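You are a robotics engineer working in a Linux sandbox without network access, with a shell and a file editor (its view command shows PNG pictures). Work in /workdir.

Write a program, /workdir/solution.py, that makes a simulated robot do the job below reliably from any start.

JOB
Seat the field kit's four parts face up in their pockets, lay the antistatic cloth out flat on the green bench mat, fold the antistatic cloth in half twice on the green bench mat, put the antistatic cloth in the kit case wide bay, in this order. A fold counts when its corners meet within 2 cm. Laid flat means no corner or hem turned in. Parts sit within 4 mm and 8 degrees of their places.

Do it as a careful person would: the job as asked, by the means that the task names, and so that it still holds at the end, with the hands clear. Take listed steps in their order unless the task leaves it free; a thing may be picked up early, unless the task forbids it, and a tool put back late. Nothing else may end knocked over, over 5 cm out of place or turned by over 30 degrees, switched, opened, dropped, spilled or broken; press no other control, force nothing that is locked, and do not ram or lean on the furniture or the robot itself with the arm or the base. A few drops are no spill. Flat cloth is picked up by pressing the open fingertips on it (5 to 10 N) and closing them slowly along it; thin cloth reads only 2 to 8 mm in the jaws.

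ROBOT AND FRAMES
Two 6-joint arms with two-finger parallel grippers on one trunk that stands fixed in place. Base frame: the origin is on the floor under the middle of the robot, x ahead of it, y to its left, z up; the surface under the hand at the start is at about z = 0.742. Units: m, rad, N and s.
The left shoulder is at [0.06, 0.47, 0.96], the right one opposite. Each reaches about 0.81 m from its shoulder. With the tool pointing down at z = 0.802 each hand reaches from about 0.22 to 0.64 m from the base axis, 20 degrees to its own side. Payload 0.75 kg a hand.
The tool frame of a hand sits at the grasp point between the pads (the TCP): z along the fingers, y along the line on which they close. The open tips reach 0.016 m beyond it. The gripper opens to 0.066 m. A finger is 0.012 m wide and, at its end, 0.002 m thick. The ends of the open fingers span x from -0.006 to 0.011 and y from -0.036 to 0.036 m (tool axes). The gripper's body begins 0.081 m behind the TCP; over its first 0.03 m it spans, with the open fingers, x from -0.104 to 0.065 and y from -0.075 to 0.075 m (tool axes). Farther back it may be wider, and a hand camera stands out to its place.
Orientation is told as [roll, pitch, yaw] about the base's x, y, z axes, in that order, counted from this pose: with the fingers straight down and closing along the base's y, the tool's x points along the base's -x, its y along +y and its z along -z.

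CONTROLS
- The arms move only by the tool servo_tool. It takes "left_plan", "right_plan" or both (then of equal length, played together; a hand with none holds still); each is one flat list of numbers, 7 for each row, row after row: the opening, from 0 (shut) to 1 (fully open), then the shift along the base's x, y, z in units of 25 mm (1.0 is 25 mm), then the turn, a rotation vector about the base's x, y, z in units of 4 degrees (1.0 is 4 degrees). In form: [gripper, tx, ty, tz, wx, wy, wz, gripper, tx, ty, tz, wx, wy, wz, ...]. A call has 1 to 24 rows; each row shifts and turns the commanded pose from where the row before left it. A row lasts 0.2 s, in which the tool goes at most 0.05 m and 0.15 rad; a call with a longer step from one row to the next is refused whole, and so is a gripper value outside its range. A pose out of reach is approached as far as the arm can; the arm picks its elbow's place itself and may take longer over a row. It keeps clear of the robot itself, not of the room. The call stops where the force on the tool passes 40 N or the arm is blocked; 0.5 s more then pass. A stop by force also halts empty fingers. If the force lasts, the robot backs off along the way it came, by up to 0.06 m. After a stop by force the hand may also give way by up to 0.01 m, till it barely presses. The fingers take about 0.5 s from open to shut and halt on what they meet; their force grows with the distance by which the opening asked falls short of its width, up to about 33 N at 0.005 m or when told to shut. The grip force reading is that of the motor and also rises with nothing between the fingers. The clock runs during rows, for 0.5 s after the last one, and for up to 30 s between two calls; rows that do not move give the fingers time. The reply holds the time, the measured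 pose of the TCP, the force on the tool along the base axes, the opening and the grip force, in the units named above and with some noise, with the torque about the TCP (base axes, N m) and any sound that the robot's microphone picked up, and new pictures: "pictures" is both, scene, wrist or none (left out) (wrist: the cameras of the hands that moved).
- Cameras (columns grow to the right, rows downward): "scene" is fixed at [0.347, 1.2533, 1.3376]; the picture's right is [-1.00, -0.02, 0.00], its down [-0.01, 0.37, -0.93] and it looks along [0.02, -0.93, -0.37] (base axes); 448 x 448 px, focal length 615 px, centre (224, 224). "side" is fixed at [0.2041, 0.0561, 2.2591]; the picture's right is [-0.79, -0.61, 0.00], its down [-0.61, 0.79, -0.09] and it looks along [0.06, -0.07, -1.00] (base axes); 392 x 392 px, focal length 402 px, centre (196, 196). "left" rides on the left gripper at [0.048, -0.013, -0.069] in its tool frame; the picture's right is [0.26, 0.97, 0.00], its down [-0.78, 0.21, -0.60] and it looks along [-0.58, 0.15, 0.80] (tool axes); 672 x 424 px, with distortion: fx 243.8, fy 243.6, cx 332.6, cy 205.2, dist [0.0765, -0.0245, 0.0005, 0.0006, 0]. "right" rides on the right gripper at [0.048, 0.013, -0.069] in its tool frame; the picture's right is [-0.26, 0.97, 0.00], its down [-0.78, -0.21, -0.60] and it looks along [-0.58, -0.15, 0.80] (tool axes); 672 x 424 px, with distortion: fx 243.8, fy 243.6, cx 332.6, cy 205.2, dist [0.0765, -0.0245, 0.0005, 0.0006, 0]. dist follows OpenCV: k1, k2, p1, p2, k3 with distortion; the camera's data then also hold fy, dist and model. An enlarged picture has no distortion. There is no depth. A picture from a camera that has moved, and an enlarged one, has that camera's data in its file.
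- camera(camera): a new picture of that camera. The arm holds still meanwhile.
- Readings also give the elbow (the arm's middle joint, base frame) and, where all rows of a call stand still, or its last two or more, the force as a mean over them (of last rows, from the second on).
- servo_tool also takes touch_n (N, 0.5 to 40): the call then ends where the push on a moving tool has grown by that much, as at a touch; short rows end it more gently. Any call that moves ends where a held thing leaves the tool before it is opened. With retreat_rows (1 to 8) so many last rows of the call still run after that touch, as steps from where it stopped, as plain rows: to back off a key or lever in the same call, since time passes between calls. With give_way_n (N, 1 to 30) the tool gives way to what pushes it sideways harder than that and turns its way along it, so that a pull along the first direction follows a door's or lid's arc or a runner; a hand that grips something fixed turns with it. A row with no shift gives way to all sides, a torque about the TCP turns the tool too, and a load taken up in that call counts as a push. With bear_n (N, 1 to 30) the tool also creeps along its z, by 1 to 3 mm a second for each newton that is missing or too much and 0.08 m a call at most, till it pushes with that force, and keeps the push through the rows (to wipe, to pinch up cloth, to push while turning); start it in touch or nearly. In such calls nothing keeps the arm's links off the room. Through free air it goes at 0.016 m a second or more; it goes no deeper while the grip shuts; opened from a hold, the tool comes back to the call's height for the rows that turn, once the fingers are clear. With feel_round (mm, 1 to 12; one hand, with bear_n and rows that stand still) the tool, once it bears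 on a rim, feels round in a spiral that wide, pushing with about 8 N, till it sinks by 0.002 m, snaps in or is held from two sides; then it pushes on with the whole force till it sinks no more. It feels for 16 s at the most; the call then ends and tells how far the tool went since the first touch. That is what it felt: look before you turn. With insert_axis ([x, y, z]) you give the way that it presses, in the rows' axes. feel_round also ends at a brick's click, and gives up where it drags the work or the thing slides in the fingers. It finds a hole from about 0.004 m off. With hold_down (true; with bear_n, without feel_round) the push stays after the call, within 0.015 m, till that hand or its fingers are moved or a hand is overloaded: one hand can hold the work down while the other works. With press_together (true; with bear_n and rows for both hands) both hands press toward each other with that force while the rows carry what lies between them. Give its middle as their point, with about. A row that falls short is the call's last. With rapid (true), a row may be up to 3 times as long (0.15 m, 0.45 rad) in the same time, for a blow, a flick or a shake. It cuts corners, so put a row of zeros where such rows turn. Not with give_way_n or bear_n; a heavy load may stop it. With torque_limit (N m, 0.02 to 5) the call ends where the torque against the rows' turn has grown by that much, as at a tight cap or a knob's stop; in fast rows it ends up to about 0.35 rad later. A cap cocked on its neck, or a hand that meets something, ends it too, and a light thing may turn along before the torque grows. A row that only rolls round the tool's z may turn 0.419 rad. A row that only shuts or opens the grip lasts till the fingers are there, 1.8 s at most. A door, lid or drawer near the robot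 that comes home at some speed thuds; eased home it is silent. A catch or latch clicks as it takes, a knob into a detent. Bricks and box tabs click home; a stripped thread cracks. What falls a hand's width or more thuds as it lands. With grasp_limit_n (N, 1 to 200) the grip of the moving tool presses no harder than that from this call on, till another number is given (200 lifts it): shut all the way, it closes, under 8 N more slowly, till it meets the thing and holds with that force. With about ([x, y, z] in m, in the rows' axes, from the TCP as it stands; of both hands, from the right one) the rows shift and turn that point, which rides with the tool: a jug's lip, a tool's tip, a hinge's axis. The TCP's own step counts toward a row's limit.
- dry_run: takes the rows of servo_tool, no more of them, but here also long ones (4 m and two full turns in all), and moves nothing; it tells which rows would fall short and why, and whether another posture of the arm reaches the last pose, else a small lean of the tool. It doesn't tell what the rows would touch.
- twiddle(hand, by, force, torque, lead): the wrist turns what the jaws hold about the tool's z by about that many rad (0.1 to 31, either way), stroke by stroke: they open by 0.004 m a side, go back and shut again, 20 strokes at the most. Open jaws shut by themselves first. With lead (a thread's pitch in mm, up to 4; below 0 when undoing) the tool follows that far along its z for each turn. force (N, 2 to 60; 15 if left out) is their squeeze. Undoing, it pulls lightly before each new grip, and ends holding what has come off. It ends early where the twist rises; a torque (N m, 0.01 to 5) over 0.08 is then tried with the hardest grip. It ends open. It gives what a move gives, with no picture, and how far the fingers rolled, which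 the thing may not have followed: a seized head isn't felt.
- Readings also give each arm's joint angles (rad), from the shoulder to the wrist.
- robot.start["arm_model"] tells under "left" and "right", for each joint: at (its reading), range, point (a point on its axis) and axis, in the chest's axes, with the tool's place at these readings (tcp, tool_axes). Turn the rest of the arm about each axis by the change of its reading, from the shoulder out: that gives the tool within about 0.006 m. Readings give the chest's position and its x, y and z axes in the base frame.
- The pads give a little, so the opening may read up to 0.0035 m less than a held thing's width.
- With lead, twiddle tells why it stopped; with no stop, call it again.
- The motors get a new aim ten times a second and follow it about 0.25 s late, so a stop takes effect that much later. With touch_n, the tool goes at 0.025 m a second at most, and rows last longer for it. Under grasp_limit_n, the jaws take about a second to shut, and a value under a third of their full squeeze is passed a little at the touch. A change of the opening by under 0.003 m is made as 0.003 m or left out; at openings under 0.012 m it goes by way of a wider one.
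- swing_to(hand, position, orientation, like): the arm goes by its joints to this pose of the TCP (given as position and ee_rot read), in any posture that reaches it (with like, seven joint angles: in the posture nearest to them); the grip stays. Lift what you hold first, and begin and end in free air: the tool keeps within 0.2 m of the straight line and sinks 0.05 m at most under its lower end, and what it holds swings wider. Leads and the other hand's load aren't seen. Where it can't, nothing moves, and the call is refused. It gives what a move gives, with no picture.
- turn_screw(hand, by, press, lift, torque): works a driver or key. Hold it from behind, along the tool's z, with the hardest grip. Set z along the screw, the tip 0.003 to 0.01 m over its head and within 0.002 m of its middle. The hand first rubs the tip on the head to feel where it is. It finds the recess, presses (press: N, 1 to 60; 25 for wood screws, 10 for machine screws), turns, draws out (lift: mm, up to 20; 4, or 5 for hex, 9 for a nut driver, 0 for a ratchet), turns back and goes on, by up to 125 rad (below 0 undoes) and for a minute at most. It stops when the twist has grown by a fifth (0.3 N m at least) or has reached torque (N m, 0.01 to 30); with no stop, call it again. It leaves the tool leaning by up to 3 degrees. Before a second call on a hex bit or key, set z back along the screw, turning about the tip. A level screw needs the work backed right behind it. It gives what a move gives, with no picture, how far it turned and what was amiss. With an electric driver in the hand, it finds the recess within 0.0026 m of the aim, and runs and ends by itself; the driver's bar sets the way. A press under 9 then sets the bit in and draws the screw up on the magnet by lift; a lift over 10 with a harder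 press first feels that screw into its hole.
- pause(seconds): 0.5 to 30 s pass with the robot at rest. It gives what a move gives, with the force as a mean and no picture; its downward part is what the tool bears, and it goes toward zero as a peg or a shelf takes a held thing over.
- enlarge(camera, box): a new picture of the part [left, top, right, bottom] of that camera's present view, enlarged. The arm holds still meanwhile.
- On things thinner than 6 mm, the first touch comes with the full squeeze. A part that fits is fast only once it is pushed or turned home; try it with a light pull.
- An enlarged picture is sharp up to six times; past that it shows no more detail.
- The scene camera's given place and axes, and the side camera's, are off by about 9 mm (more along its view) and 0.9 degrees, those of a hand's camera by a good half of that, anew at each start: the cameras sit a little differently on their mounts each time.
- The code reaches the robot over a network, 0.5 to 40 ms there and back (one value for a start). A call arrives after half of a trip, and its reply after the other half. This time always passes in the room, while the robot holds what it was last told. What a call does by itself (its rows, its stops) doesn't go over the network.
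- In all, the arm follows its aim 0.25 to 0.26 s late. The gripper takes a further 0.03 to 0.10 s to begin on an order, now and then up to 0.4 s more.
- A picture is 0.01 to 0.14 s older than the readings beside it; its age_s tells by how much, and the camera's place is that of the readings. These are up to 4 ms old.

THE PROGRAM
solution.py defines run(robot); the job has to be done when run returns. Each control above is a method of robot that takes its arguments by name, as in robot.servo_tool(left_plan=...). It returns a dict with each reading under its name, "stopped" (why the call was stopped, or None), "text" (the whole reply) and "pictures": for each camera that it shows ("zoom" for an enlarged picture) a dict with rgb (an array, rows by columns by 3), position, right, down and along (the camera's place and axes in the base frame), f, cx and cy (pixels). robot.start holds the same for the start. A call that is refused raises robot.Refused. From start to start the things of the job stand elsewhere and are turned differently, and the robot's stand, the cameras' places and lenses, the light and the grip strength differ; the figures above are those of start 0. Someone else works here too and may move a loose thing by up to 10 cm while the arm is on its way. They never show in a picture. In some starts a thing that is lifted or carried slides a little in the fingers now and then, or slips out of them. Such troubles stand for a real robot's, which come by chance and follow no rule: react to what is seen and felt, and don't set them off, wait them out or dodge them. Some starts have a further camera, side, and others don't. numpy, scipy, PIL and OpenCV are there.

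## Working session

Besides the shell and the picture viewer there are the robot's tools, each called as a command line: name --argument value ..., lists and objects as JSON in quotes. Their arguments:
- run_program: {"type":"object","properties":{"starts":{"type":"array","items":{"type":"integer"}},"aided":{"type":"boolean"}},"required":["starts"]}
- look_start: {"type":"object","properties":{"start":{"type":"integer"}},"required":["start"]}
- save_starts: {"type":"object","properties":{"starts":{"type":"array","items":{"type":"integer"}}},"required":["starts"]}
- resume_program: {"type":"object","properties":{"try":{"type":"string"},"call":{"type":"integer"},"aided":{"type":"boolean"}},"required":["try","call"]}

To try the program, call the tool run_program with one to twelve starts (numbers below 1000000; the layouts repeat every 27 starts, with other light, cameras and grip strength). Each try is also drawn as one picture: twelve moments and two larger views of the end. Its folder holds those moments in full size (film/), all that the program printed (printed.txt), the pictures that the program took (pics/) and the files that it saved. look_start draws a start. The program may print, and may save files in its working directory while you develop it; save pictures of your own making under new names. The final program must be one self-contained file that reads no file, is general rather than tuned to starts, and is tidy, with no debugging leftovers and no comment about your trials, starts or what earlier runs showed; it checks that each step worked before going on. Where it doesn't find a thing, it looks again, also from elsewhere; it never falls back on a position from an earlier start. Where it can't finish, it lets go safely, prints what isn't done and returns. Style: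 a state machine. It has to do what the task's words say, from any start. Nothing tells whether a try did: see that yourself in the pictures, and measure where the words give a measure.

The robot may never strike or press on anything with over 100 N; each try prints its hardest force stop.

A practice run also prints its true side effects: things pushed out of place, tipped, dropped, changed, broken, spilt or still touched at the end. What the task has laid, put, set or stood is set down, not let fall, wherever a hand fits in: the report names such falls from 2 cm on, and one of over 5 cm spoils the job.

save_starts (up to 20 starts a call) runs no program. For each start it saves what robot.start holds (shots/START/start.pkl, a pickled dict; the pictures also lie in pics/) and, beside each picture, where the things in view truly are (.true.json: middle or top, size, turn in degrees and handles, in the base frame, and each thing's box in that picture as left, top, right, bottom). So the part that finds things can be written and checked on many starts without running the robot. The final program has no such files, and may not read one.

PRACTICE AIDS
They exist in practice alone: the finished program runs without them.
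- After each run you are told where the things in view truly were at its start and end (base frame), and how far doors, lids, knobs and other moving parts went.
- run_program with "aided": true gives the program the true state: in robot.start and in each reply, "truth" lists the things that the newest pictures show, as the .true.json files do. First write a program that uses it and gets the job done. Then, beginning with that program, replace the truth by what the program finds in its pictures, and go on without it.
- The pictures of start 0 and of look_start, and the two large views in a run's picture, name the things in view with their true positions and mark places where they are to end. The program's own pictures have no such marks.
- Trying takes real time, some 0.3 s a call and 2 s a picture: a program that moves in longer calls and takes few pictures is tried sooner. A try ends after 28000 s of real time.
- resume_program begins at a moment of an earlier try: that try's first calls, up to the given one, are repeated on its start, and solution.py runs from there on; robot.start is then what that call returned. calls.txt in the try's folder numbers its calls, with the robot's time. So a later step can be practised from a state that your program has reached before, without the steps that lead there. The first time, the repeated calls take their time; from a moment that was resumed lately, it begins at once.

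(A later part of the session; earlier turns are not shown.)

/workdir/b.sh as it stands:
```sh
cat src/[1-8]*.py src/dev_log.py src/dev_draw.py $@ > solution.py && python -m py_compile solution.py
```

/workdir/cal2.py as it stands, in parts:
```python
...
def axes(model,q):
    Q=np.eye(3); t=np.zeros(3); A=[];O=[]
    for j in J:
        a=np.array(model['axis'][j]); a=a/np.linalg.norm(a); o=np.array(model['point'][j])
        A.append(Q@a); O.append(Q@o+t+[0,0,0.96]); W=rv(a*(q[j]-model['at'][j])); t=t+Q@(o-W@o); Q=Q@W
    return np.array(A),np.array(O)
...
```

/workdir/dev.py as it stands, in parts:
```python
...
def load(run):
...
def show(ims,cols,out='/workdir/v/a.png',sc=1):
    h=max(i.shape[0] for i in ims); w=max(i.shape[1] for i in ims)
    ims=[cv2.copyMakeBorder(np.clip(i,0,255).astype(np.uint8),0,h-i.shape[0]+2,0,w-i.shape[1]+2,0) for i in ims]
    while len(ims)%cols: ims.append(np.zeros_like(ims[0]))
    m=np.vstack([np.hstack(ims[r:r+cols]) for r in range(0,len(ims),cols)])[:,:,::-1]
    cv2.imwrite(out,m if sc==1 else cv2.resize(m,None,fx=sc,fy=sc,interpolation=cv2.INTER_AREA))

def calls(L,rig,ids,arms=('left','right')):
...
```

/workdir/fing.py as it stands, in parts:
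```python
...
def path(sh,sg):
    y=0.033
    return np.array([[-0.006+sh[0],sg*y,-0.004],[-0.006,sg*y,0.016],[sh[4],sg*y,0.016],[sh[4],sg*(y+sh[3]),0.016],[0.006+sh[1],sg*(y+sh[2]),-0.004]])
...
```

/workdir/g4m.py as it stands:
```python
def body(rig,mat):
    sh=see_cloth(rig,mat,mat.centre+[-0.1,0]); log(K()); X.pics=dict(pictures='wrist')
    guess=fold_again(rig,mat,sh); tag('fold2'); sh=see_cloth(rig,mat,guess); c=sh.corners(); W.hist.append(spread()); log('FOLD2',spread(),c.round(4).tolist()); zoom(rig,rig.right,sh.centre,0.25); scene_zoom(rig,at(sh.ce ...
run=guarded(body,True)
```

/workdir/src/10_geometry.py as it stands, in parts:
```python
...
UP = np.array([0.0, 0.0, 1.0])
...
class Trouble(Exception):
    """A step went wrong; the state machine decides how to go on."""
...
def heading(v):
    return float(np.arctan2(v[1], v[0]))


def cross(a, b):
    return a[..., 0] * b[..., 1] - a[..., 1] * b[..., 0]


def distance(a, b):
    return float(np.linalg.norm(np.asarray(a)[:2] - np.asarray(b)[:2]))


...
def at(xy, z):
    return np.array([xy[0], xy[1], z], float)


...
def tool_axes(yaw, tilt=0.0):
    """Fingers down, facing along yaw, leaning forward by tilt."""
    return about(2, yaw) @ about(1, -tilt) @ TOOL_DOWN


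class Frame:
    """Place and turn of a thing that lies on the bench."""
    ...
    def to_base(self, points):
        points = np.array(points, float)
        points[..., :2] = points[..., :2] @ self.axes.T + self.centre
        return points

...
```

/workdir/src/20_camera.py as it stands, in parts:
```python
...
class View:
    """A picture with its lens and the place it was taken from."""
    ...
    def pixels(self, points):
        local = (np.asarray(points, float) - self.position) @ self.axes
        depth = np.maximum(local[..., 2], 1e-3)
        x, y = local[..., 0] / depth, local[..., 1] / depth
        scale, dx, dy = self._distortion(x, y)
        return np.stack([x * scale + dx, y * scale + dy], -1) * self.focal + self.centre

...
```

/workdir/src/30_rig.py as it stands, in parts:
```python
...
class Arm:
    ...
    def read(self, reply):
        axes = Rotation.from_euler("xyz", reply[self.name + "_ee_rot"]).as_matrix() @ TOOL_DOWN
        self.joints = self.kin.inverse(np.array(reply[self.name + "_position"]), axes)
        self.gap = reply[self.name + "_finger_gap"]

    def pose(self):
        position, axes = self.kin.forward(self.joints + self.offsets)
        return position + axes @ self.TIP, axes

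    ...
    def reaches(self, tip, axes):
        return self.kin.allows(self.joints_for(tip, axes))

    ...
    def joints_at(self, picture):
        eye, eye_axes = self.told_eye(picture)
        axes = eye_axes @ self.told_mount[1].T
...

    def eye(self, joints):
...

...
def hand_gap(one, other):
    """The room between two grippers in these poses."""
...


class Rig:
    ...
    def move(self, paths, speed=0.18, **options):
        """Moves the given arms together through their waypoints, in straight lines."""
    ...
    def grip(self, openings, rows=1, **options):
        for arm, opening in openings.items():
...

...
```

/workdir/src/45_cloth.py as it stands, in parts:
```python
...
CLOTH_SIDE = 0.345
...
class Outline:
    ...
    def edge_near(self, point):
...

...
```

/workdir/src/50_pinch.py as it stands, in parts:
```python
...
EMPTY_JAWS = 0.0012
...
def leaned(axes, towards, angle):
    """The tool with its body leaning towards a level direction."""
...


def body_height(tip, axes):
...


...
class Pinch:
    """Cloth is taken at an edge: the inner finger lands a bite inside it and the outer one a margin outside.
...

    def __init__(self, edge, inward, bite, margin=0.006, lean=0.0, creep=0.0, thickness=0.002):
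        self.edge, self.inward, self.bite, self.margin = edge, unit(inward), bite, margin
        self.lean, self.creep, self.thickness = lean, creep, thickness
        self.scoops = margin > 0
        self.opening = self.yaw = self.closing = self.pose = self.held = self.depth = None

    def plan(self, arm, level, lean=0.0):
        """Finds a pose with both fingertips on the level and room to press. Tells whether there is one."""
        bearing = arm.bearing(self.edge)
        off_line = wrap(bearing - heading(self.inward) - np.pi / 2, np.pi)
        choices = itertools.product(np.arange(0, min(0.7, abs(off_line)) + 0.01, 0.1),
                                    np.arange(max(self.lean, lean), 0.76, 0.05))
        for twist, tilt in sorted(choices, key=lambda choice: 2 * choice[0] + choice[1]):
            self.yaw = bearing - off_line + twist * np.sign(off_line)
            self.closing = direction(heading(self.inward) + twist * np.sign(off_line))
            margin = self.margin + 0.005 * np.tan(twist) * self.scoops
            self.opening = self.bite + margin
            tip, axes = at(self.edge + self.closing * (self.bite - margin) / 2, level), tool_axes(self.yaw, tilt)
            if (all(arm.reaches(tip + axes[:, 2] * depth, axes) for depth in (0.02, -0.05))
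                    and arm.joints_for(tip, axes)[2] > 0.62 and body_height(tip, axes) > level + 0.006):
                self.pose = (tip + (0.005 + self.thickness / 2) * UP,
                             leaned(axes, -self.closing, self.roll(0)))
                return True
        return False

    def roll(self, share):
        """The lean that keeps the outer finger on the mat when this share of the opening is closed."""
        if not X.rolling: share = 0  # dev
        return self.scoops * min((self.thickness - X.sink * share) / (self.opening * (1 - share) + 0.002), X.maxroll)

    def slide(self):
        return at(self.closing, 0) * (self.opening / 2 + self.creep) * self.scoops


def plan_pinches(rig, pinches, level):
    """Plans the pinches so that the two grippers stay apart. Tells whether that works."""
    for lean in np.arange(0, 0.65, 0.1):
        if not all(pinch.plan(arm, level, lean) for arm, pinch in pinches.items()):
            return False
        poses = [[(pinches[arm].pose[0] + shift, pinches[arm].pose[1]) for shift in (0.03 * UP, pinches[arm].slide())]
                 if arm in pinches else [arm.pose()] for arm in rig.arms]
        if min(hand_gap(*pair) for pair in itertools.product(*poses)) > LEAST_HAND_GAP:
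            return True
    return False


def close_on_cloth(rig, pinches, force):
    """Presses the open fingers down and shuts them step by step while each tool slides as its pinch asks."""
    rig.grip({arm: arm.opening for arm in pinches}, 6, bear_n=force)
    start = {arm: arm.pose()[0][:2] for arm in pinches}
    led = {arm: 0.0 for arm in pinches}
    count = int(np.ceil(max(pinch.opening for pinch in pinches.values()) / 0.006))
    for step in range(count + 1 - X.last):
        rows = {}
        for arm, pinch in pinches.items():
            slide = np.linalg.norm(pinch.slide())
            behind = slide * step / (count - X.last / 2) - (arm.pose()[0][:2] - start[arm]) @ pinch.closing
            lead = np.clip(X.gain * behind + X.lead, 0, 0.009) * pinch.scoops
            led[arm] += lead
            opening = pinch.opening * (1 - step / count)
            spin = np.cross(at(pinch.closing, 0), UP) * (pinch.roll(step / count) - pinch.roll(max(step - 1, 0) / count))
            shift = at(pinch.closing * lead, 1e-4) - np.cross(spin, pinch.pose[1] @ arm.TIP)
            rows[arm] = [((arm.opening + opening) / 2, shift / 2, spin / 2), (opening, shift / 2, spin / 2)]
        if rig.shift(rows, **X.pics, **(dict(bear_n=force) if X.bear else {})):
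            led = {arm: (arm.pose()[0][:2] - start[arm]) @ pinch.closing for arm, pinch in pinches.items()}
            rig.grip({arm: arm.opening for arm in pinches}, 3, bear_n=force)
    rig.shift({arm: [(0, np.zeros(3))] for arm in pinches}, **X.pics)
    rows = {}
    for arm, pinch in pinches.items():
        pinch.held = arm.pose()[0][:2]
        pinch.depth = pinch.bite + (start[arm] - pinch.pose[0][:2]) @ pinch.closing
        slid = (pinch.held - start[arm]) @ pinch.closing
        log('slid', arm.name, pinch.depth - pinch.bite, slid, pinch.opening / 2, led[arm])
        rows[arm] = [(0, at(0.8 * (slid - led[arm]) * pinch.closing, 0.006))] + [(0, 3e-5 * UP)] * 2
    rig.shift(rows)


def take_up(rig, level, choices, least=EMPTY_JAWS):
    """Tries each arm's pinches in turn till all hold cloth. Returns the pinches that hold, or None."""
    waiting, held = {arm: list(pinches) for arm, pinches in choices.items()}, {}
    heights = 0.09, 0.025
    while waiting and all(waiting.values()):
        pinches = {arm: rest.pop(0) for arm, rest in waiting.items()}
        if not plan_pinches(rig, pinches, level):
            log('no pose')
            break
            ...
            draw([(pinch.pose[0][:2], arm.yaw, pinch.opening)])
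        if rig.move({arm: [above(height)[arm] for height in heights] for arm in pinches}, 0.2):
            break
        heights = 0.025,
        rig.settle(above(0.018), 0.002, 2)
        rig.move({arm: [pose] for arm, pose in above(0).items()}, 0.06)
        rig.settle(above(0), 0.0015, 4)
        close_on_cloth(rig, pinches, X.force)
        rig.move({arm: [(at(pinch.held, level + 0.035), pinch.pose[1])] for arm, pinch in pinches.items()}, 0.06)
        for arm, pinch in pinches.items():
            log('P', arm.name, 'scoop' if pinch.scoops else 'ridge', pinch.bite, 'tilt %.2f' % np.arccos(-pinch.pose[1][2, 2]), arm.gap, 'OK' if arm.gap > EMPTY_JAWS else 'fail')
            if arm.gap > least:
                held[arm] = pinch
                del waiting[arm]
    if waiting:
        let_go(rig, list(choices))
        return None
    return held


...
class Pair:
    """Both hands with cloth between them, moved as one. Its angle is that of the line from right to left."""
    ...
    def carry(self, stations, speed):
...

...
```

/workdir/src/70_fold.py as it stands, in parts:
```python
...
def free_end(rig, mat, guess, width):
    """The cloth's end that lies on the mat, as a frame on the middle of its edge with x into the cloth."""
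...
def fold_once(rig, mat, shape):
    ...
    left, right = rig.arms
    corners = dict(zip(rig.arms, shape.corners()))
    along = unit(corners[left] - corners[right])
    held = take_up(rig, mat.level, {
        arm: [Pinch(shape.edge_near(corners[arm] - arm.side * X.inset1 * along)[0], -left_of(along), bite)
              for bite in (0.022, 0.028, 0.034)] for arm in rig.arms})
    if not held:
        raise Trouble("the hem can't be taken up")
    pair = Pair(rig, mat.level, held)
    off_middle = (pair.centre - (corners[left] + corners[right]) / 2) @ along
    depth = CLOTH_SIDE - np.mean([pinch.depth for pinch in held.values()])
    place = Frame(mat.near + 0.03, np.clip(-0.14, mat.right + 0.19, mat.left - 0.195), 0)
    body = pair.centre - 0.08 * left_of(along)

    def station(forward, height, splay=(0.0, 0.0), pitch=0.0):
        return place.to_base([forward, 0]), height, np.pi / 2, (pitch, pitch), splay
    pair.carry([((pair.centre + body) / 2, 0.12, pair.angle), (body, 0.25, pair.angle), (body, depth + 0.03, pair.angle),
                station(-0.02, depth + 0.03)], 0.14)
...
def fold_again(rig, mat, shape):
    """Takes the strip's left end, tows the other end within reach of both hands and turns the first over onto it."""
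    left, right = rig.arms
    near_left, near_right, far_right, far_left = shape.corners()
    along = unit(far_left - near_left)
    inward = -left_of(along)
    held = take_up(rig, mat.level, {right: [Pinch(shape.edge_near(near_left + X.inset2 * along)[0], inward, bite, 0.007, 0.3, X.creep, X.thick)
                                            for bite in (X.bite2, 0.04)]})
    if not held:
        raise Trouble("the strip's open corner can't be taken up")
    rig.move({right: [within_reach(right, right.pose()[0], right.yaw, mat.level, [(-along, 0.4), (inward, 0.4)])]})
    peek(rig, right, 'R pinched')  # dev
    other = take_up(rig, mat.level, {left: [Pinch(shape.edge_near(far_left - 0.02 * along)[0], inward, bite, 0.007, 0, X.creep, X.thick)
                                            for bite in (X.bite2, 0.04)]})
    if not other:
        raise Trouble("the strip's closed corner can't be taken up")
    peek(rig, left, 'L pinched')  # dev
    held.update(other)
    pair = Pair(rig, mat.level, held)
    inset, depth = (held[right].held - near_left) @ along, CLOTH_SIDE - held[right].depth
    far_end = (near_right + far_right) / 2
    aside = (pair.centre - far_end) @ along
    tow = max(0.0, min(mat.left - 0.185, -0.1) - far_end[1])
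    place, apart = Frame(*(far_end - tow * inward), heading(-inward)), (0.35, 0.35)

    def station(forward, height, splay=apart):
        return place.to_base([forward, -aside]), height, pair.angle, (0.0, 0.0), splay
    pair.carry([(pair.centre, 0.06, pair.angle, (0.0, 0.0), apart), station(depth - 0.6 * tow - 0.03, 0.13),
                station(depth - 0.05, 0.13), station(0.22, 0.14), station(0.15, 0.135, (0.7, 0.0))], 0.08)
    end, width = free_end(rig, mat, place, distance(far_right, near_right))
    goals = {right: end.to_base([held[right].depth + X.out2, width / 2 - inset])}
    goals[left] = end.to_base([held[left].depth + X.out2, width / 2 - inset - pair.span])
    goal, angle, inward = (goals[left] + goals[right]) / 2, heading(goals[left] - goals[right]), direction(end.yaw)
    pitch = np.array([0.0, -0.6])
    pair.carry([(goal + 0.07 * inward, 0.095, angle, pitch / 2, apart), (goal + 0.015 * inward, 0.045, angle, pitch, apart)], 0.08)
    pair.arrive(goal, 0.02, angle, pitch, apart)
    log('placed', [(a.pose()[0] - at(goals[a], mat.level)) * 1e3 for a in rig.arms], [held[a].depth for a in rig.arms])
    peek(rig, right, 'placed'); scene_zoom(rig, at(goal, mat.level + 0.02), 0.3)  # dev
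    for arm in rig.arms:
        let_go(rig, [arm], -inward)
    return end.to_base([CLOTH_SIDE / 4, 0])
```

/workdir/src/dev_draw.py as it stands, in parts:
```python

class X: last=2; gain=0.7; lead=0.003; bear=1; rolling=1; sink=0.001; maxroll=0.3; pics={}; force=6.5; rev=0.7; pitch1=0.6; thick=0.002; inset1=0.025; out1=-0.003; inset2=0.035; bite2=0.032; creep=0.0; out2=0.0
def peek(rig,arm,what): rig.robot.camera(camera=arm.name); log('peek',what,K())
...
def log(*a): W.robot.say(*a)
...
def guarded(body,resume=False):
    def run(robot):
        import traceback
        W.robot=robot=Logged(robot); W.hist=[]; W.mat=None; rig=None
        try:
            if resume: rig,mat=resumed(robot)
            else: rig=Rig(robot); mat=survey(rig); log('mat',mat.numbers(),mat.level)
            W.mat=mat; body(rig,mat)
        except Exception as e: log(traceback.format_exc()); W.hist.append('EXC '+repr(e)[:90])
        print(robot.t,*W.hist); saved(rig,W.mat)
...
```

View /workdir/v/a.png

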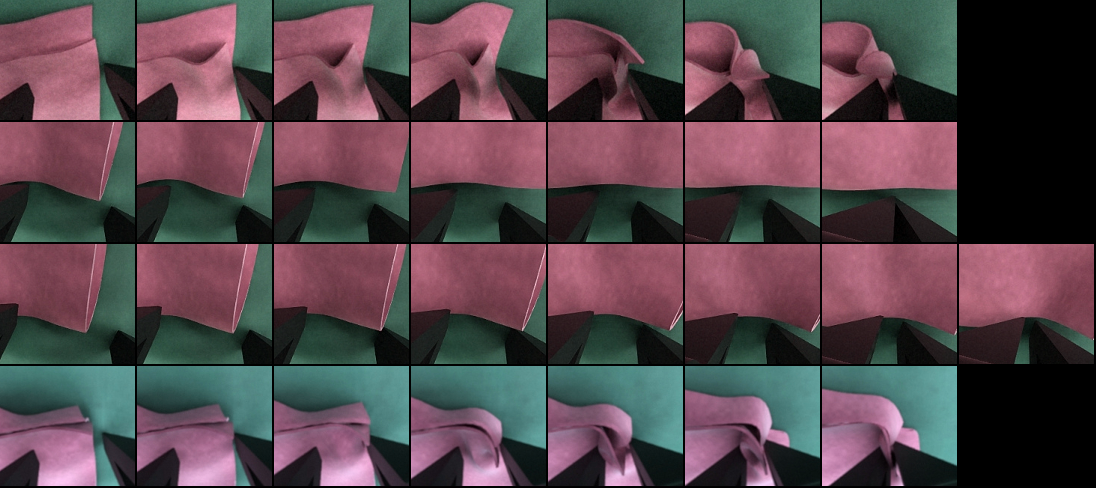

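```bash
cd /workdir && python - <<'E'
from dev import *
L,rig,V,extra=load('037_start17'); print(extra['mat'])
calls(L,rig,range(13,27),('right',))
for run in ['030_start17','030_start4','030_start11','030_start3']:
    L,rig,V,extra=load(run); out=[]
    for i,(n,kw,r) in enumerate(L):
        if n=='servo_tool' and kw.get('bear_n') and len(kw.get('left_plan',kw.get('right_plan')))==42:
            for a in rig.arms:
                if a.name+'_plan' in kw:
                    a.read(r); z=a.pose()[0]; a.read(L[i+4][2]); out.append('%s(%.2f,%.2f)%.1f>%.1f'%(a.name[0],z[0],z[1],(z[2]-extra['mat'][3])*1e3,(a.pose()[0][2]-extra['mat'][3])*1e3))
    print(run,round(extra['mat'][3],4),*out)
E
```

```text
[np.float64(0.5062499345480339), np.float64(-0.09406755380334815), np.float64(-0.006161394421929974), np.float64(0.7435495051740032)]
13 servo r rows 1 tip [0.337  0.0358 0.7663] tilt 0.30 q [1.17 0.44 0.84] F [ 0.8  1.8 -0.1] gap 0.0386 {} 
14 servo r rows 2 tip [0.3367 0.0332 0.7533] tilt 0.31 q [1.17 0.42 0.85] F [2.2 3.9 4.2] gap 0.0386 {} 
15 servo r rows 1 tip [0.3341 0.0329 0.7473] tilt 0.31 q [1.18 0.41 0.85] F [ -8.1 -18.    4.7] gap 0.0386 {} 
16 servo r rows 1 tip [0.3346 0.034  0.7495] tilt 0.31 q [1.18 0.41 0.84] F [ -7.7 -17.7   3.1] gap 0.0386 {} 
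17 servo r rows 6 tip [0.3356 0.0366 0.747 ] tilt 0.31 q [1.18 0.4  0.82] F [ -5.6 -10.3  10.6] gap 0.0379 {'bear_n': 6.5} 
18 servo r rows 2 tip [0.3359 0.037  0.7468] tilt 0.31 q [1.18 0.4  0.83] F [ 2.6 10.2 10.1] gap 0.0379 {'pictures': 'wrist', 'bear_n': 6.5} 
19 servo r rows 2 tip [0.336  0.0354 0.7469] tilt 0.31 q [1.17 0.41 0.86] F [ 4.8 14.5  7.8] gap 0.033 {'pictures': 'wrist', 'bear_n': 6.5} 
20 servo r rows 2 tip [0.3363 0.0323 0.7472] tilt 0.31 q [1.17 0.43 0.89] F [ 4.1 16.5  8.9] gap 0.0267 {'pictures': 'wrist', 'bear_n': 6.5} 
21 servo r rows 2 tip [0.3362 0.0295 0.7478] tilt 0.32 q [1.17 0.45 0.93] F [2.5 7.4 1.4] gap 0.0218 {'pictures': 'wrist', 'bear_n': 6.5} stopped in row 2 (right hand):
22 servo r rows 3 tip [0.3371 0.0313 0.7478] tilt 0.32 q [1.17 0.45 0.93] F [ -6.9 -11.5   8.5] gap 0.0214 {'bear_n': 6.5} 
23 servo r rows 2 tip [0.3385 0.0323 0.7481] tilt 0.34 q [1.17 0.45 0.94] F [ 5.4 18.9  4.4] gap 0.0148 {'pictures': 'wrist', 'bear_n': 6.5} 
24 servo r rows 2 tip [0.3393 0.0273 0.7487] tilt 0.34 q [1.17 0.46 0.96] F [ -5.7 -13.4   1.4] gap 0.0106 {'pictures': 'wrist', 'bear_n': 6.5} stopped in row 2 (right hand):
25 servo r rows 3 tip [0.3402 0.0296 0.7479] tilt 0.34 q [1.17 0.46 0.95] F [ -7.  -15.3   9.8] gap 0.0111 {'bear_n': 6.5} 
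26 servo r rows 1 tip [0.342  0.0315 0.748 ] tilt 0.35 q [1.17 0.46 0.95] F [0.8 4.2 7.3] gap 0.0027 {'pictures': 'wrist'} 
030_start17 0.7435 r(0.33,-0.48)-2.8>-3.0 l(0.42,0.09)0.2>1.0 r(0.48,-0.28)-1.0>-0.6 l(0.32,-0.06)0.5>0.8 r(0.46,-0.31)-1.8>0.1 l(0.32,-0.06)0.6>0.5 l(0.31,0.10)-0.3>-0.3 r(0.29,-0.19)-0.6>1.1
030_start4 0.7433 r(0.39,-0.43)-1.3>-1.6 l(0.43,0.08)-1.0>-0.3 r(0.50,-0.19)-0.8>0.2 l(0.29,0.07)-0.6>-0.5 r(0.28,-0.21)-1.5>-0.2 l(0.31,0.07)-0.7>-0.8 r(0.31,-0.21)-0.3>-0.6
030_start11 0.7426 r(0.37,-0.47)-1.3>-1.2 l(0.38,0.10)-0.2>-0.1 r(0.38,-0.24)-0.1>0.7 l(0.31,-0.07)0.8>1.0 r(0.46,-0.27)0.3>0.1 l(0.30,0.08)0.5>0.3 r(0.31,-0.20)0.0>-0.1 l(0.31,0.08)-0.3>-0.1 r(0.31,-0.21)-0.2>1.5 l(0.30,0.06)1.7>0.9 r(0.29,-0.22)-0.4>1.2
030_start3 0.743 r(0.47,-0.53)-0.6>-0.5 r(0.48,-0.33)-1.7>-0.8 l(0.44,-0.04)0.4>1.6 r(0.51,-0.23)-2.4>1.6 l(0.44,-0.05)5.4>1.1 r(0.51,-0.23)-2.0>-1.5 l(0.37,-0.07)0.6>0.4 r(0.36,-0.31)1.3>-0.9 l(0.31,-0.05)-2.1>-1.7 r(0.29,-0.28)-1.0>-0.5 l(0.58,-0.02)3.9>3.6 r(0.31,-0.01)-1.7>-2.4 l(0.29,-0.07)-3.4>-2.1 r(0.31,-0.35)1.9>-1.1 l(0.29,-0.06)-3.1>-2.3 r(0.31,-0.36)0.7>-1.6 r(0.32,-0.36)-1.1>-1.8 l(0.29,-0.03)-2.6>-2.6 r(0.30,-0.32)-1.4>-1.4 l(0.29,-0.05)-1.1>-2.2 r(0.31,-0.32)3.5>-1.0
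```

```bash
cd /workdir && python - <<'E'
from dev import *
L,rig,V,extra=load('036_start4')
for sp in (0.10,0.115):
  for yaw in (0,np.pi):
    out=[]
    for t in (0,0.2,0.3,0.4,0.5,0.6,0.7):
        r=(np.array([0.445-sp,0.035,0.743]),leaned(tool_axes(yaw),[-1,0],t)); l=(np.array([0.445,0.035,0.743]),tool_axes(0))
        out.append('%.1f:%.0f%s/%.0f'%(t,hand_gap(r,l)*1e3,'' if rig.right.reaches(*r) else 'x',(body_height(*r)-0.743)*1e3))
    print(sp,round(yaw,1),*out)
E
ls runs/027*/
```

```text
0.1 0 0.0:-56/97 0.2:-28/82 0.3:-18/73 0.4:-8/64 0.5:2/54 0.6:13/43 0.7:24/32
0.1 3.1 0.0:-42/97 0.2:-21/74 0.3:-11/62 0.4:-0/49 0.5:10/35 0.6:20/21 0.7:30/7
0.115 0 0.0:-42/97 0.2:-21/82 0.3:-10/73 0.4:2/64 0.5:13/54 0.6:25/43 0.7:37/32
0.115 3.1 0.0:-27/97 0.2:-7/74 0.3:4/62 0.4:14/49 0.5:25/35 0.6:35/21 0.7:45/7
calls.txt
film
film.png
log.pkl
log.txt
m01.png
m02.png
m03.png
m04.png
m05.png
m06.png
m07.png
m08.png
m09.png
pics
printed.txt
solution.py
```

View /workdir/runs/036_start4/film.png

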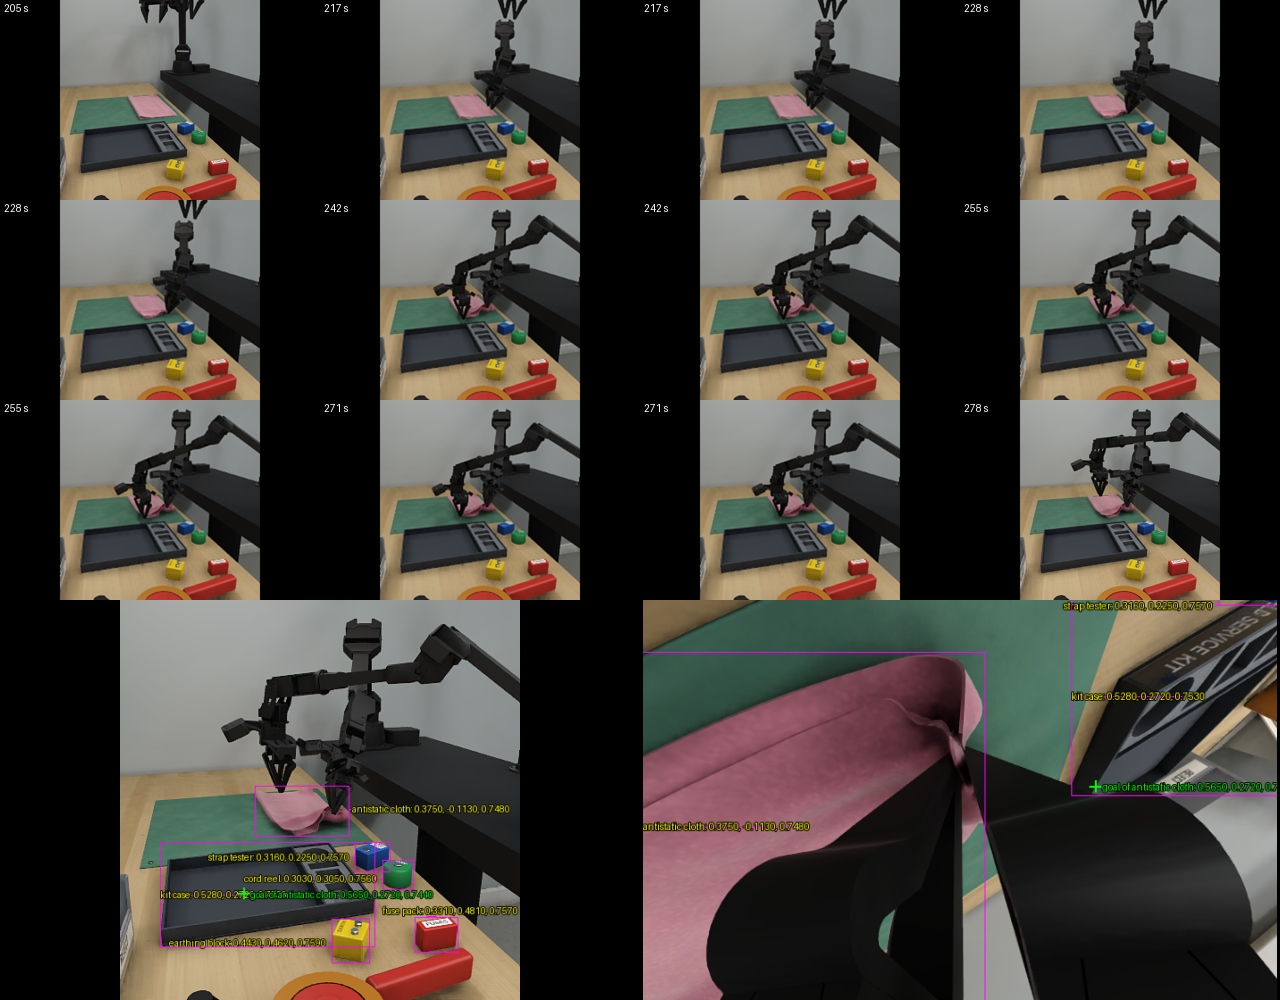

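```bash
cd /workdir && python - <<'E'
p='src/50_pinch.py'; s=open(p).read()
old=s[s.index('def close_on_cloth('):s.index('def take_up(')]
new='''def close_on_cloth(rig, pinches, force):
    """Presses the open fingers down, then in turns slides each tool as its pinch asks and shuts it a little."""
    rig.grip({arm: arm.opening for arm in pinches}, 7, bear_n=force)
    start = {arm: arm.pose()[0][:2] for arm in pinches}
    led = {arm: 0.0 for arm in pinches}
    count = int(np.ceil(max(pinch.opening for pinch in pinches.values()) / X.step))

    def slid(arm):
        return (arm.pose()[0][:2] - start[arm]) @ pinches[arm].closing
    for step in range(count - 1):
        rows = {}
        for arm, pinch in pinches.items():
            behind = pinch.opening / 2 * (step + 1) / (count - 1) - slid(arm)
            lead = np.clip(X.gain * behind + X.lead * (1 + (step == 0)), 0, 0.01) * pinch.scoops
            led[arm] += lead
            spin = np.cross(at(pinch.closing, 0), UP) * (pinch.roll((step + 0.5) / count) - pinch.roll(max(step - 0.5, 0) / count))
            shift = at(pinch.closing * lead, 1e-4) - np.cross(spin, pinch.pose[1] @ arm.TIP)
            rows[arm] = [(arm.opening, shift / 2, spin / 2)] * 2
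        if rig.shift(rows, bear_n=force):
            led = {arm: slid(arm) for arm in pinches}
            rig.grip({arm: arm.opening for arm in pinches}, 4, bear_n=force)
        rig.shift({arm: [(pinch.opening * (1 - (step + 1) / count) * (step < count - 2), np.zeros(3))]
                   for arm, pinch in pinches.items()}, **X.pics)
    for arm, pinch in pinches.items():
        pinch.held = arm.pose()[0][:2]
        pinch.depth = pinch.bite + (start[arm] - pinch.pose[0][:2]) @ pinch.closing
        log('slid', arm.name, pinch.depth - pinch.bite, slid(arm), pinch.opening / 2, led[arm])
    rig.shift({arm: [(0, at(0.8 * (slid(arm) - led[arm]) * pinch.closing, 0.006))] + [(0, 3e-5 * UP)] * 2
               for arm, pinch in pinches.items()})


'''
s=s.replace(old,new)
# only the hand nearer to the robot leans when the hands stand one behind the other
s=s.replace('''        if not all(pinch.plan(arm, level, lean) for arm, pinch in pinches.items()):''','''        if not all(pinch.plan(arm, level, lean * pinch.yields) for arm, pinch in pinches.items()):''')
s=s.replace("lean=0.0, creep=0.0, thickness=0.002):","yields=True):").replace("        self.lean, self.creep, self.thickness = lean, creep, thickness\n        self.scoops = margin > 0\n","        self.yields, self.scoops = yields, margin > 0\n")
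s=s.replace("np.arange(max(self.lean, lean), 0.76, 0.05)","np.arange(lean, 0.76, 0.05)").replace("(0.005 + self.thickness / 2) * UP","0.006 * UP").replace("(self.thickness - X.sink * share)","(X.thick - X.sink * share)").replace("(self.opening / 2 + self.creep)","self.opening / 2")
s=s.replace("        if not X.rolling: share = 0  # dev\n","").replace("for lean in np.arange(0, 0.65, 0.1):","for lean in np.arange(0, 0.72, 0.05):")
open(p,'w').write(s)
p='src/70_fold.py'; s=open(p).read()
a=s.index("    held = take_up(rig, mat.level, {right: [Pinch(shape.edge_near(near_left + X.inset2"); b=s.index("    pair = Pair(rig, mat.level, held)\n    inset, depth")
s=s[:a]+'''    held = take_up(rig, mat.level, {right: [Pinch(shape.edge_near(near_left + X.inset2 * along)[0], inward, X.bite2, 0.007)],
                                    left: [Pinch(shape.edge_near(far_left - 0.02 * along)[0], inward, X.bite2, 0.007, False)]})
    if not held:
        raise Trouble("the strip's end can't be taken up")
    peek(rig, right, 'R pinched'); peek(rig, left, 'L pinched')  # dev
'''+s[b:]
s=s.replace("heading(-inward)), (0.35, 0.35)","heading(-inward)), (0.0, 0.55)").replace("station(0.15, 0.135, (0.7, 0.0))","station(0.15, 0.135, X.look2)").replace("pitch = np.array([0.0, -0.6])","pitch = np.array(X.pitch2)")
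open(p,'w').write(s)
p='src/dev_draw.py'; s=open(p).read()
s=s.replace("class X: ","class X: step=0.006; look2=(0.0,0.55); pitch2=(-0.6,0.5); ").replace("lead=0.003","lead=0.0025")
s=s.replace("log(traceback.format_exc())","log(traceback.format_exc() if not isinstance(e,Trouble) else e)")
open(p,'w').write(s)
E
grep -n "pitch\|splay" src/50_pinch.py | head; sed -n '/^def fold_again/,$p' src/70_fold.py | tail -22
```

```text
184:    def poses(self, centre, height, angle, pitch=(0.0, 0.0), splay=(0.0, 0.0)):
185:        """Pitch leans the tools' bodies to the left of the line; splay leans them apart, more so where needed."""
190:                                       [(along * arm.side, own_splay + more), (left_of(along), own_pitch)])
191:                     for arm, own_pitch, own_splay in zip(self.rig.arms, pitch, splay)}
    inset, depth = (held[right].held - near_left) @ along, CLOTH_SIDE - held[right].depth
    far_end = (near_right + far_right) / 2
    aside = (pair.centre - far_end) @ along
    tow = max(0.0, min(mat.left - 0.185, -0.1) - far_end[1])
    place, apart = Frame(*(far_end - tow * inward), heading(-inward)), (0.0, 0.55)

    def station(forward, height, splay=apart):
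        return place.to_base([forward, -aside]), height, pair.angle, (0.0, 0.0), splay
    pair.carry([(pair.centre, 0.06, pair.angle, (0.0, 0.0), apart), station(depth - 0.6 * tow - 0.03, 0.13),
                station(depth - 0.05, 0.13), station(0.22, 0.14), station(0.15, 0.135, X.look2)], 0.08)
    end, width = free_end(rig, mat, place, distance(far_right, near_right))
    goals = {right: end.to_base([held[right].depth + X.out2, width / 2 - inset])}
    goals[left] = end.to_base([held[left].depth + X.out2, width / 2 - inset - pair.span])
    goal, angle, inward = (goals[left] + goals[right]) / 2, heading(goals[left] - goals[right]), direction(end.yaw)
    pitch = np.array(X.pitch2)
    pair.carry([(goal + 0.07 * inward, 0.095, angle, pitch / 2, apart), (goal + 0.015 * inward, 0.045, angle, pitch, apart)], 0.08)
    pair.arrive(goal, 0.02, angle, pitch, apart)
    log('placed', [(a.pose()[0] - at(goals[a], mat.level)) * 1e3 for a in rig.arms], [held[a].depth for a in rig.arms])
    peek(rig, right, 'placed'); scene_zoom(rig, at(goal, mat.level + 0.02), 0.3)  # dev
    for arm in rig.arms:
        let_go(rig, [arm], -inward)
    return end.to_base([CLOTH_SIDE / 4, 0])
```

```bash
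cd /workdir && sed -i 's/pitch2=(-0.6,0.5)/pitch2=(0.4,-0.5)/' src/dev_draw.py && sh b.sh res.py g4m.py
```

```text
(no output)
```

resume_program --try "030_start4" --call 178 --aided true

```text
start 4: the program ran to its end; ended at 276 s after 64 calls; force stops 0; side effects: none; picture: runs/038_start4/film.png
truly, at the start (base frame, m): strap tester middle [0.316, 0.225, 0.757], turned 111.0 degrees; earthing block middle [0.443, 0.462, 0.759], turned -124.0 degrees; fuse pack middle [0.331, 0.481, 0.757], turned 179.0 degrees; cord reel middle [0.303, 0.305, 0.756], turned 123.0 degrees; antistatic cloth middle [0.511, -0.452, 0.757], its own corners [[0.38, -0.437, 0.741], [0.513, -0.388, 0.741], [0.569, -0.545, 0.741], [0.492, -0.563, 0.741]], 27% lying open; green bench mat top [0.5, -0.09, 0.742], turned -90.0 degrees; kit case wide bay top [0.565, 0.272, 0.744], turned -90.0 degrees; kit case middle [0.528, 0.272, 0.753], turned -180.0 degrees
truly, at the end (base frame, m): strap tester middle [0.316, 0.225, 0.757], turned 111.0 degrees; earthing block middle [0.443, 0.462, 0.759], turned -124.0 degrees; fuse pack middle [0.331, 0.481, 0.757], turned 179.0 degrees; cord reel middle [0.303, 0.305, 0.756], turned 123.0 degrees; antistatic cloth middle [0.398, -0.026, 0.748], its own corners [[0.446, 0.039, 0.764], [0.331, -0.123, 0.757], [0.297, -0.092, 0.744], [0.304, -0.11, 0.743]], 27% lying open; green bench mat top [0.5, -0.09, 0.742], turned -90.0 degrees; kit case wide bay top [0.565, 0.272, 0.744], turned -90.0 degrees
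276.2 [19, 33, 48, 199, 199, 207]
```

resume_program --try "030_start17" --call 190 --aided true

```text
start 17: the program ran to its end; ended at 292 s after 67 calls; force stops 0; side effects: none; picture: runs/039_start17/film.png
truly, at the start (base frame, m): strap tester middle [0.313, 0.3, 0.757], turned -85.0 degrees; earthing block middle [0.413, 0.451, 0.759], turned -77.0 degrees; fuse pack middle [0.301, 0.373, 0.757], turned -8.0 degrees; cord reel middle [0.312, 0.185, 0.756], turned -99.0 degrees; antistatic cloth middle [0.45, -0.503, 0.758], its own corners [[0.319, -0.489, 0.741], [0.443, -0.444, 0.741], [0.526, -0.598, 0.741], [0.433, -0.604, 0.741]], 27% lying open; green bench mat top [0.5, -0.09, 0.742], turned -90.0 degrees; kit case wide bay top [0.565, 0.272, 0.744], turned -90.0 degrees; kit case middle [0.528, 0.272, 0.753], turned -180.0 degrees
truly, at the end (base frame, m): strap tester middle [0.313, 0.3, 0.757], turned -85.0 degrees; earthing block middle [0.413, 0.451, 0.759], turned -77.0 degrees; fuse pack middle [0.301, 0.373, 0.757], turned -8.0 degrees; cord reel middle [0.312, 0.185, 0.756], turned -99.0 degrees; antistatic cloth middle [0.393, -0.028, 0.748], its own corners [[0.327, -0.13, 0.744], [0.304, -0.088, 0.745], [0.302, -0.124, 0.743], [0.459, 0.027, 0.765]], 27% lying open; green bench mat top [0.5, -0.09, 0.742], turned -90.0 degrees; kit case wide bay top [0.565, 0.272, 0.744], turned -90.0 degrees
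291.4 [26, 36, 48, 194, 206, 219]
```

```bash
cd /workdir && for R in $(ls runs | tail -2); do cut -c1-200 runs/$R/log.txt | tail -n +4; ls runs/$R/pics | grep png | tail -12 | tr '\n' ' '; done
```

```text
25 t234 STOP stopped in row 1 (left hand): the held thing left the tool; the commanded pose is now the measured one
29 t239 STOP stopped in row 1 (left hand): the held thing left the tool; the commanded pose is now the measured one
31 t246 slid right -0.0032 0.0135 0.0195 0.0417
31 t246 slid left 0.0058 0.0247 0.0195 0.0193
33 t249 P right scoop 0.032 tilt 0.55 0.0031 OK
33 t249 P left scoop 0.032 tilt 0.05 0.0027 OK
34 t249 peek R pinched [[302, 33, 38], [312, 33, 25], [293, -263, 3], [294, -283, 1]]
35 t249 peek L pinched [[302, 33, 38], [312, 33, 25], [293, -263, 3], [294, -283, 1]]
40 t256 end [ 0.3877 -0.1087  1.5258  0.1716] [ 0.3691 -0.1002  1.6116] 98 0 47 [[453, 86, 12], [318, 64, 133], [297, -92, 2], [304, -110, 1]]
43 t261 placed [array([ 0.5772, -0.5854, 19.776 ]), array([ 0.1724,  0.0467, 19.6522])] [np.float64(0.03782022100177671), np.float64(0.028784056322697215)]
44 t261 peek placed [[447, 45, 26], [331, -81, 21], [297, -92, 2], [304, -110, 1]]
60 t275 SEEN 3 fold2 0.26 0.27 [[446, 39, 22], [331, -123, 15], [297, -92, 2], [304, -110, 1]] [95, 98, 104, 125]
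60 t275 FOLD2 [19, 33, 48, 199, 199, 207] [[0.3099, 0.0485], [0.301, -0.1187], [0.4825, -0.1253], [0.4842, 0.056]]
64 t276 real 134.2323
245_right.png 246_left.png 249_left.png 251_right.png 256_right.png 257_zoom.png 266_left.png 269_right.png 273_right.png 275_right.png 276_zoom.png 277_zoom.png 28 t251 STOP stopped in row 1 (left hand): the held thing left the tool; the commanded pose is now the measured one
29 t252 STOP stopped in row 2 (left hand): the held thing left the tool; the commanded pose is now the measured one
31 t259 slid right -0.0039 0.0157 0.0195 0.019
31 t259 slid left 0.0022 0.023 0.0195 0.019
33 t261 P right scoop 0.032 tilt 0.65 0.0092 OK
33 t261 P left scoop 0.032 tilt 0.07 0.0029 OK
34 t261 peek R pinched [[335, 17, 47], [307, -281, 3], [286, -292, 1], [316, 44, 18]]
35 t261 peek L pinched [[335, 17, 47], [307, -281, 3], [286, -292, 1], [316, 44, 18]]
40 t268 end [ 0.3906 -0.1219  1.6128  0.1767] [ 0.3703 -0.1003  1.6301] 98 0 38 [[328, 60, 157], [305, -88, 3], [302, -124, 1], [453, 76, 16]]
46 t276 placed [array([ 0.2398,  0.4585, 17.9047]), array([-0.945 ,  0.5202, 19.3258])] [np.float64(0.034212227532924244), np.float64(0.028121529399778522)]
47 t276 peek placed [[329, -104, 39], [305, -88, 3], [302, -124, 1], [459, 27, 24]]
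63 t290 SEEN 3 fold2 0.27 0.27 [[327, -130, 2], [304, -88, 3], [302, -124, 1], [459, 27, 23]] [99, 103, 109, 116]
63 t290 FOLD2 [26, 36, 48, 194, 206, 219] [[0.3034, 0.0627], [0.3089, -0.1269], [0.4736, -0.1289], [0.4888, 0.0475]]
67 t291 real 162.8761
259_right.png 260_left.png 263_left.png 265_right.png 273_right.png 274_zoom.png 283_left.png 286_right.png 290_right.png 292_right.png 293_zoom.png 294_zoom.png 
```

```bash
cd /workdir && cat >> seq.py <<'E'
def strip2(runs,arm,sc=0.8,cols=8):
    ims=[]
    for run in runs:
        L,rig,V,extra=load(run); out=[]; a=getattr(rig,arm); p0=None
        for i,(n,kw,r) in enumerate(L):
            if arm in r['pictures'] and (n=='servo_tool' or (n=='camera' and a.gap<0.012 and len(out)<8 and out)):
                p=r['pictures'][arm]
                if n=='servo_tool': a.read(r)
                v=View(p,*a.eye(a.joints_at(p))); q=v.pixels(v.position+(a.pose()[0]-a.eye(a.joints)[0])@a.eye(a.joints)[1]@v.axes.T).astype(int)
                p0=a.pose()[0] if p0 is None else p0
                if n=='servo_tool': out.append('%.0f/%.1f/%.0f%s'%(distance(a.pose()[0],p0)*1e3,(a.pose()[0][2]-extra['mat'][3])*1e3,r[a.name+'_force'][2],'S'*bool(r['stopped'])))
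                else: out+=['']*8
                ims.append(cv2.resize(v.rgb[max(q[1]-110,0):q[1]+50,q[0]-90:q[0]+90]*1.3,None,fx=sc,fy=sc,interpolation=cv2.INTER_CUBIC))
        while len(ims)%cols: ims.append(np.zeros((8,8,3)))
        print(*out)
    return ims
E
python -c "
from seq import *
R=['038_start4','039_start17']
show(strip2(R,'right',0.85,7)+strip2(R,'left',0.85,7),7)
L,rig,V,e=load(R[0]); calls(L,rig,range(31,44),('right',))"
```

```text
0/2.2/8 2/1.9/10 6/2.3/1S 8/2.5/4 11/2.6/1S 13/3.0/3        
0/5.6/8 2/6.0/8 5/6.3/8 10/6.1/10 16/6.6/1S 17/6.3/9        
0/-0.7/10 1/-0.8/9 9/-0.7/1S 12/-0.8/4 16/-1.1/3S 19/-0.7/6        
0/-0.0/11 5/0.2/10 7/-0.0/9 10/-0.1/10 12/0.2/2S 21/0.8/7        
31 servo r rows 1 tip [0.3353 0.0363 0.7463] tilt 0.59 q [1.3  0.44 1.02] F [-0.2  2.6  3.2] gap 0.0031 {'pictures': 'wrist'} 
32 servo r rows 3 tip [0.3392 0.0505 0.7509] tilt 0.58 q [1.3  0.39 0.9 ] F [ -3.7 -17.7   4. ] gap 0.0031 {} 
33 servo r rows 3 tip [0.3299 0.036  0.7688] tilt 0.55 q [1.3  0.46 0.96] F [ 5.2 18.7 -7.1] gap 0.0031 {} 
34 camera
35 camera
36 servo r rows 23 tip [0.3359 0.0666 0.8771] tilt 0.55 q [1.31 0.47 0.6 ] F [ 6.3 25.7 -2.6] gap 0.0027 {} 
37 servo r rows 0 tip [0.3358 0.0664 0.877 ] tilt 0.55 q [1.31 0.47 0.6 ] F [ 5.8 25.3 -2.3] gap 0.0027 {} 
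38 camera
39 servo r rows 1 tip [0.3358 0.0663 0.8772] tilt 0.55 q [1.31 0.47 0.6 ] F [ 7.6 25.2 -2.9] gap 0.0027 {} 
40 camera
41 servo r rows 11 tip [ 0.3494 -0.0644  0.7979] tilt 0.68 q [1.07 0.92 1.83] F [ 5.4  9.4 -8.4] gap 0.0027 {} 
42 servo r rows 4 tip [ 0.3494 -0.0784  0.7671] tilt 0.55 q [1.05 0.86 1.78] F [-4.4 -7.6  5.4] gap 0.0027 {} 
43 servo r rows 1 tip [ 0.3495 -0.0781  0.763 ] tilt 0.53 q [1.05 0.84 1.77] F [-3.5 -6.5  4.4] gap 0.0027 {} 
```

View /workdir/v/a.png

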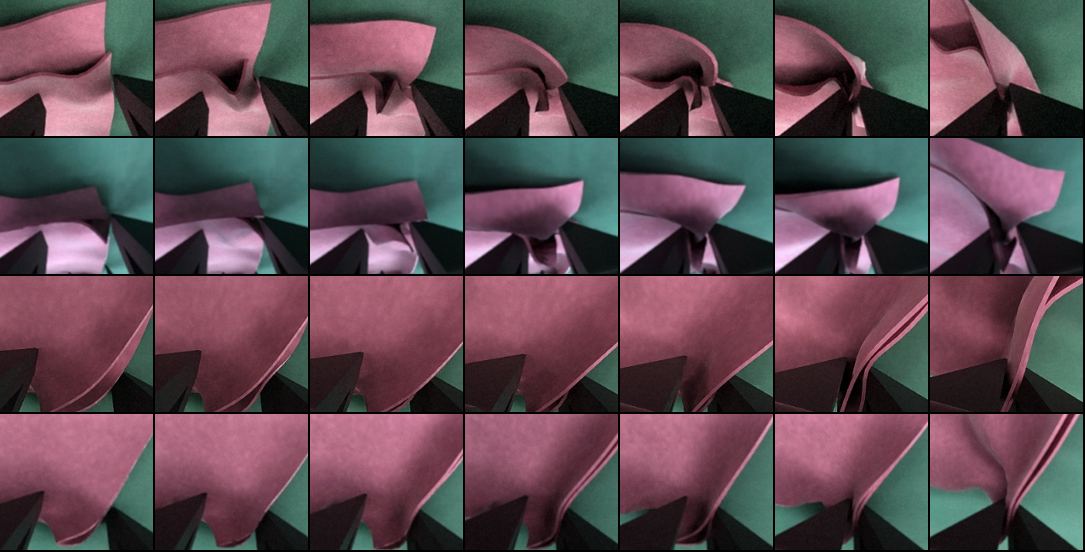

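```bash
cd /workdir && python - <<'E'
p='src/50_pinch.py'; s=open(p).read()
s=s.replace("def take_up(rig, level, choices, least=EMPTY_JAWS):","def take_up(rig, level, choices, lift=0.035):").replace("level + 0.035), pinch.pose[1])","level + lift), pinch.pose[1])").replace("if arm.gap > least:","if arm.gap > EMPTY_JAWS:")
s=s.replace("lean * pinch.yields","lean").replace(", yields=True):","):").replace("        self.yields, self.scoops = yields, margin > 0\n","        self.scoops = margin > 0\n")
open(p,'w').write(s)
p='src/70_fold.py'; s=open(p).read()
a=s.index("    held = take_up(rig, mat.level, {right: [Pinch(shape.edge_near(near_left + X.inset2"); b=s.index("    end, width = free_end(rig, mat, place, distance")
s=s[:a]+'''    held = {}
    for arm, point in ((left, far_left - 0.02 * along), (right, near_left + X.inset2 * along)):
        taken = take_up(rig, mat.level, {arm: [Pinch(shape.edge_near(point)[0], inward, X.bite2, X.margin2)]}, X.lift2)
        if not taken:
            raise Trouble("the strip's end can't be taken up")
        held.update(taken)
        if arm is left:
            rig.move({left: [(at(held[left].held, mat.level + X.lift2), leaned(tool_axes(left.yaw), -inward, X.aside))]}, 0.06)
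    pair = Pair(rig, mat.level, held)
    inset, depth = (held[right].held - near_left) @ along, CLOTH_SIDE - held[right].depth
    far_end = (near_right + far_right) / 2
    aside = (pair.centre - far_end) @ along
    tow = max(0.0, min(mat.left - 0.185, -0.1) - far_end[1])
    place, apart = Frame(*(far_end - tow * inward), heading(-inward)), (0.0, 0.0)

    def station(forward, height, pitch=(0.55, -0.4)):
        return place.to_base([forward, -aside]), height, pair.angle, pitch
    pair.carry([(pair.centre, 0.06, pair.angle, (0.7, -0.2))], 0.08)
    peek(rig, right, 'R pinched'); peek(rig, left, 'L pinched')  # dev
    pair.carry([station(depth - 0.6 * tow - 0.03, 0.13), station(depth - 0.05, 0.13), station(0.22, 0.14), station(0.15, 0.135)], 0.08)
'''+s[b:]
s=s.replace("pitch / 2, apart), (goal + 0.015 * inward, 0.045, angle, pitch, apart)], 0.08)","pitch), (goal + 0.015 * inward, 0.045, angle, pitch)], 0.08)")
open(p,'w').write(s)
p='src/dev_draw.py'; s=open(p).read()
s=s.replace("look2=(0.0,0.55); pitch2=(0.4,-0.5);","margin2=0.009; lift2=0.015; aside=0.85; pitch2=(0.55,-0.5);").replace("inset2=0.035","inset2=0.048")
open(p,'w').write(s)
E
python - <<'E'
import sys; sys.path.insert(0,'/workdir')
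from dev import *
for pl,pr in((0.85,0),(0.7,-0.2),(0.55,-0.4),(0.55,-0.5)):
    print(pl,pr,[round(hand_gap((np.array([0.345,0.035,0.743]),leaned(tool_axes(0,t),[0,1],pr)),(np.array([0.447,0.035,0.758]),leaned(tool_axes(0),[0,1],pl)))*1e3) for t in(0,0.1,0.2,0.3)])
E
sh b.sh res.py g4m.py
```

```text
0.85 0 [-13, -7, 3, 13]
0.7 -0.2 [-6, 0, 9, 19]
0.55 -0.4 [2, 8, 16, 25]
0.55 -0.5 [13, 19, 26, 35]
```

resume_program --try "030_start4" --call 178 --aided true

```text
start 4: the program ran to its end; ended at 300 s after 85 calls; force stops 0; side effects: none; picture: runs/040_start4/film.png
truly, at the start (base frame, m): strap tester middle [0.316, 0.225, 0.757], turned 111.0 degrees; earthing block middle [0.443, 0.462, 0.759], turned -124.0 degrees; fuse pack middle [0.331, 0.481, 0.757], turned 179.0 degrees; cord reel middle [0.303, 0.305, 0.756], turned 123.0 degrees; antistatic cloth middle [0.511, -0.452, 0.757], its own corners [[0.38, -0.437, 0.741], [0.513, -0.388, 0.741], [0.569, -0.545, 0.741], [0.492, -0.563, 0.741]], 27% lying open; green bench mat top [0.5, -0.09, 0.742], turned -90.0 degrees; kit case wide bay top [0.565, 0.272, 0.744], turned -90.0 degrees; kit case middle [0.528, 0.272, 0.753], turned -180.0 degrees
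truly, at the end (base frame, m): strap tester middle [0.316, 0.225, 0.757], turned 111.0 degrees; earthing block middle [0.443, 0.462, 0.759], turned -124.0 degrees; fuse pack middle [0.331, 0.481, 0.757], turned 179.0 degrees; cord reel middle [0.303, 0.305, 0.756], turned 123.0 degrees; antistatic cloth middle [0.366, -0.021, 0.747], its own corners [[0.273, -0.089, 0.762], [0.293, -0.11, 0.75], [0.276, -0.08, 0.745], [0.269, -0.088, 0.743]], 26% lying open; green bench mat top [0.5, -0.09, 0.742], turned -90.0 degrees; kit case wide bay top [0.565, 0.272, 0.744], turned -90.0 degrees
299.5 [11, 19, 19, 31, 33, 35]
```

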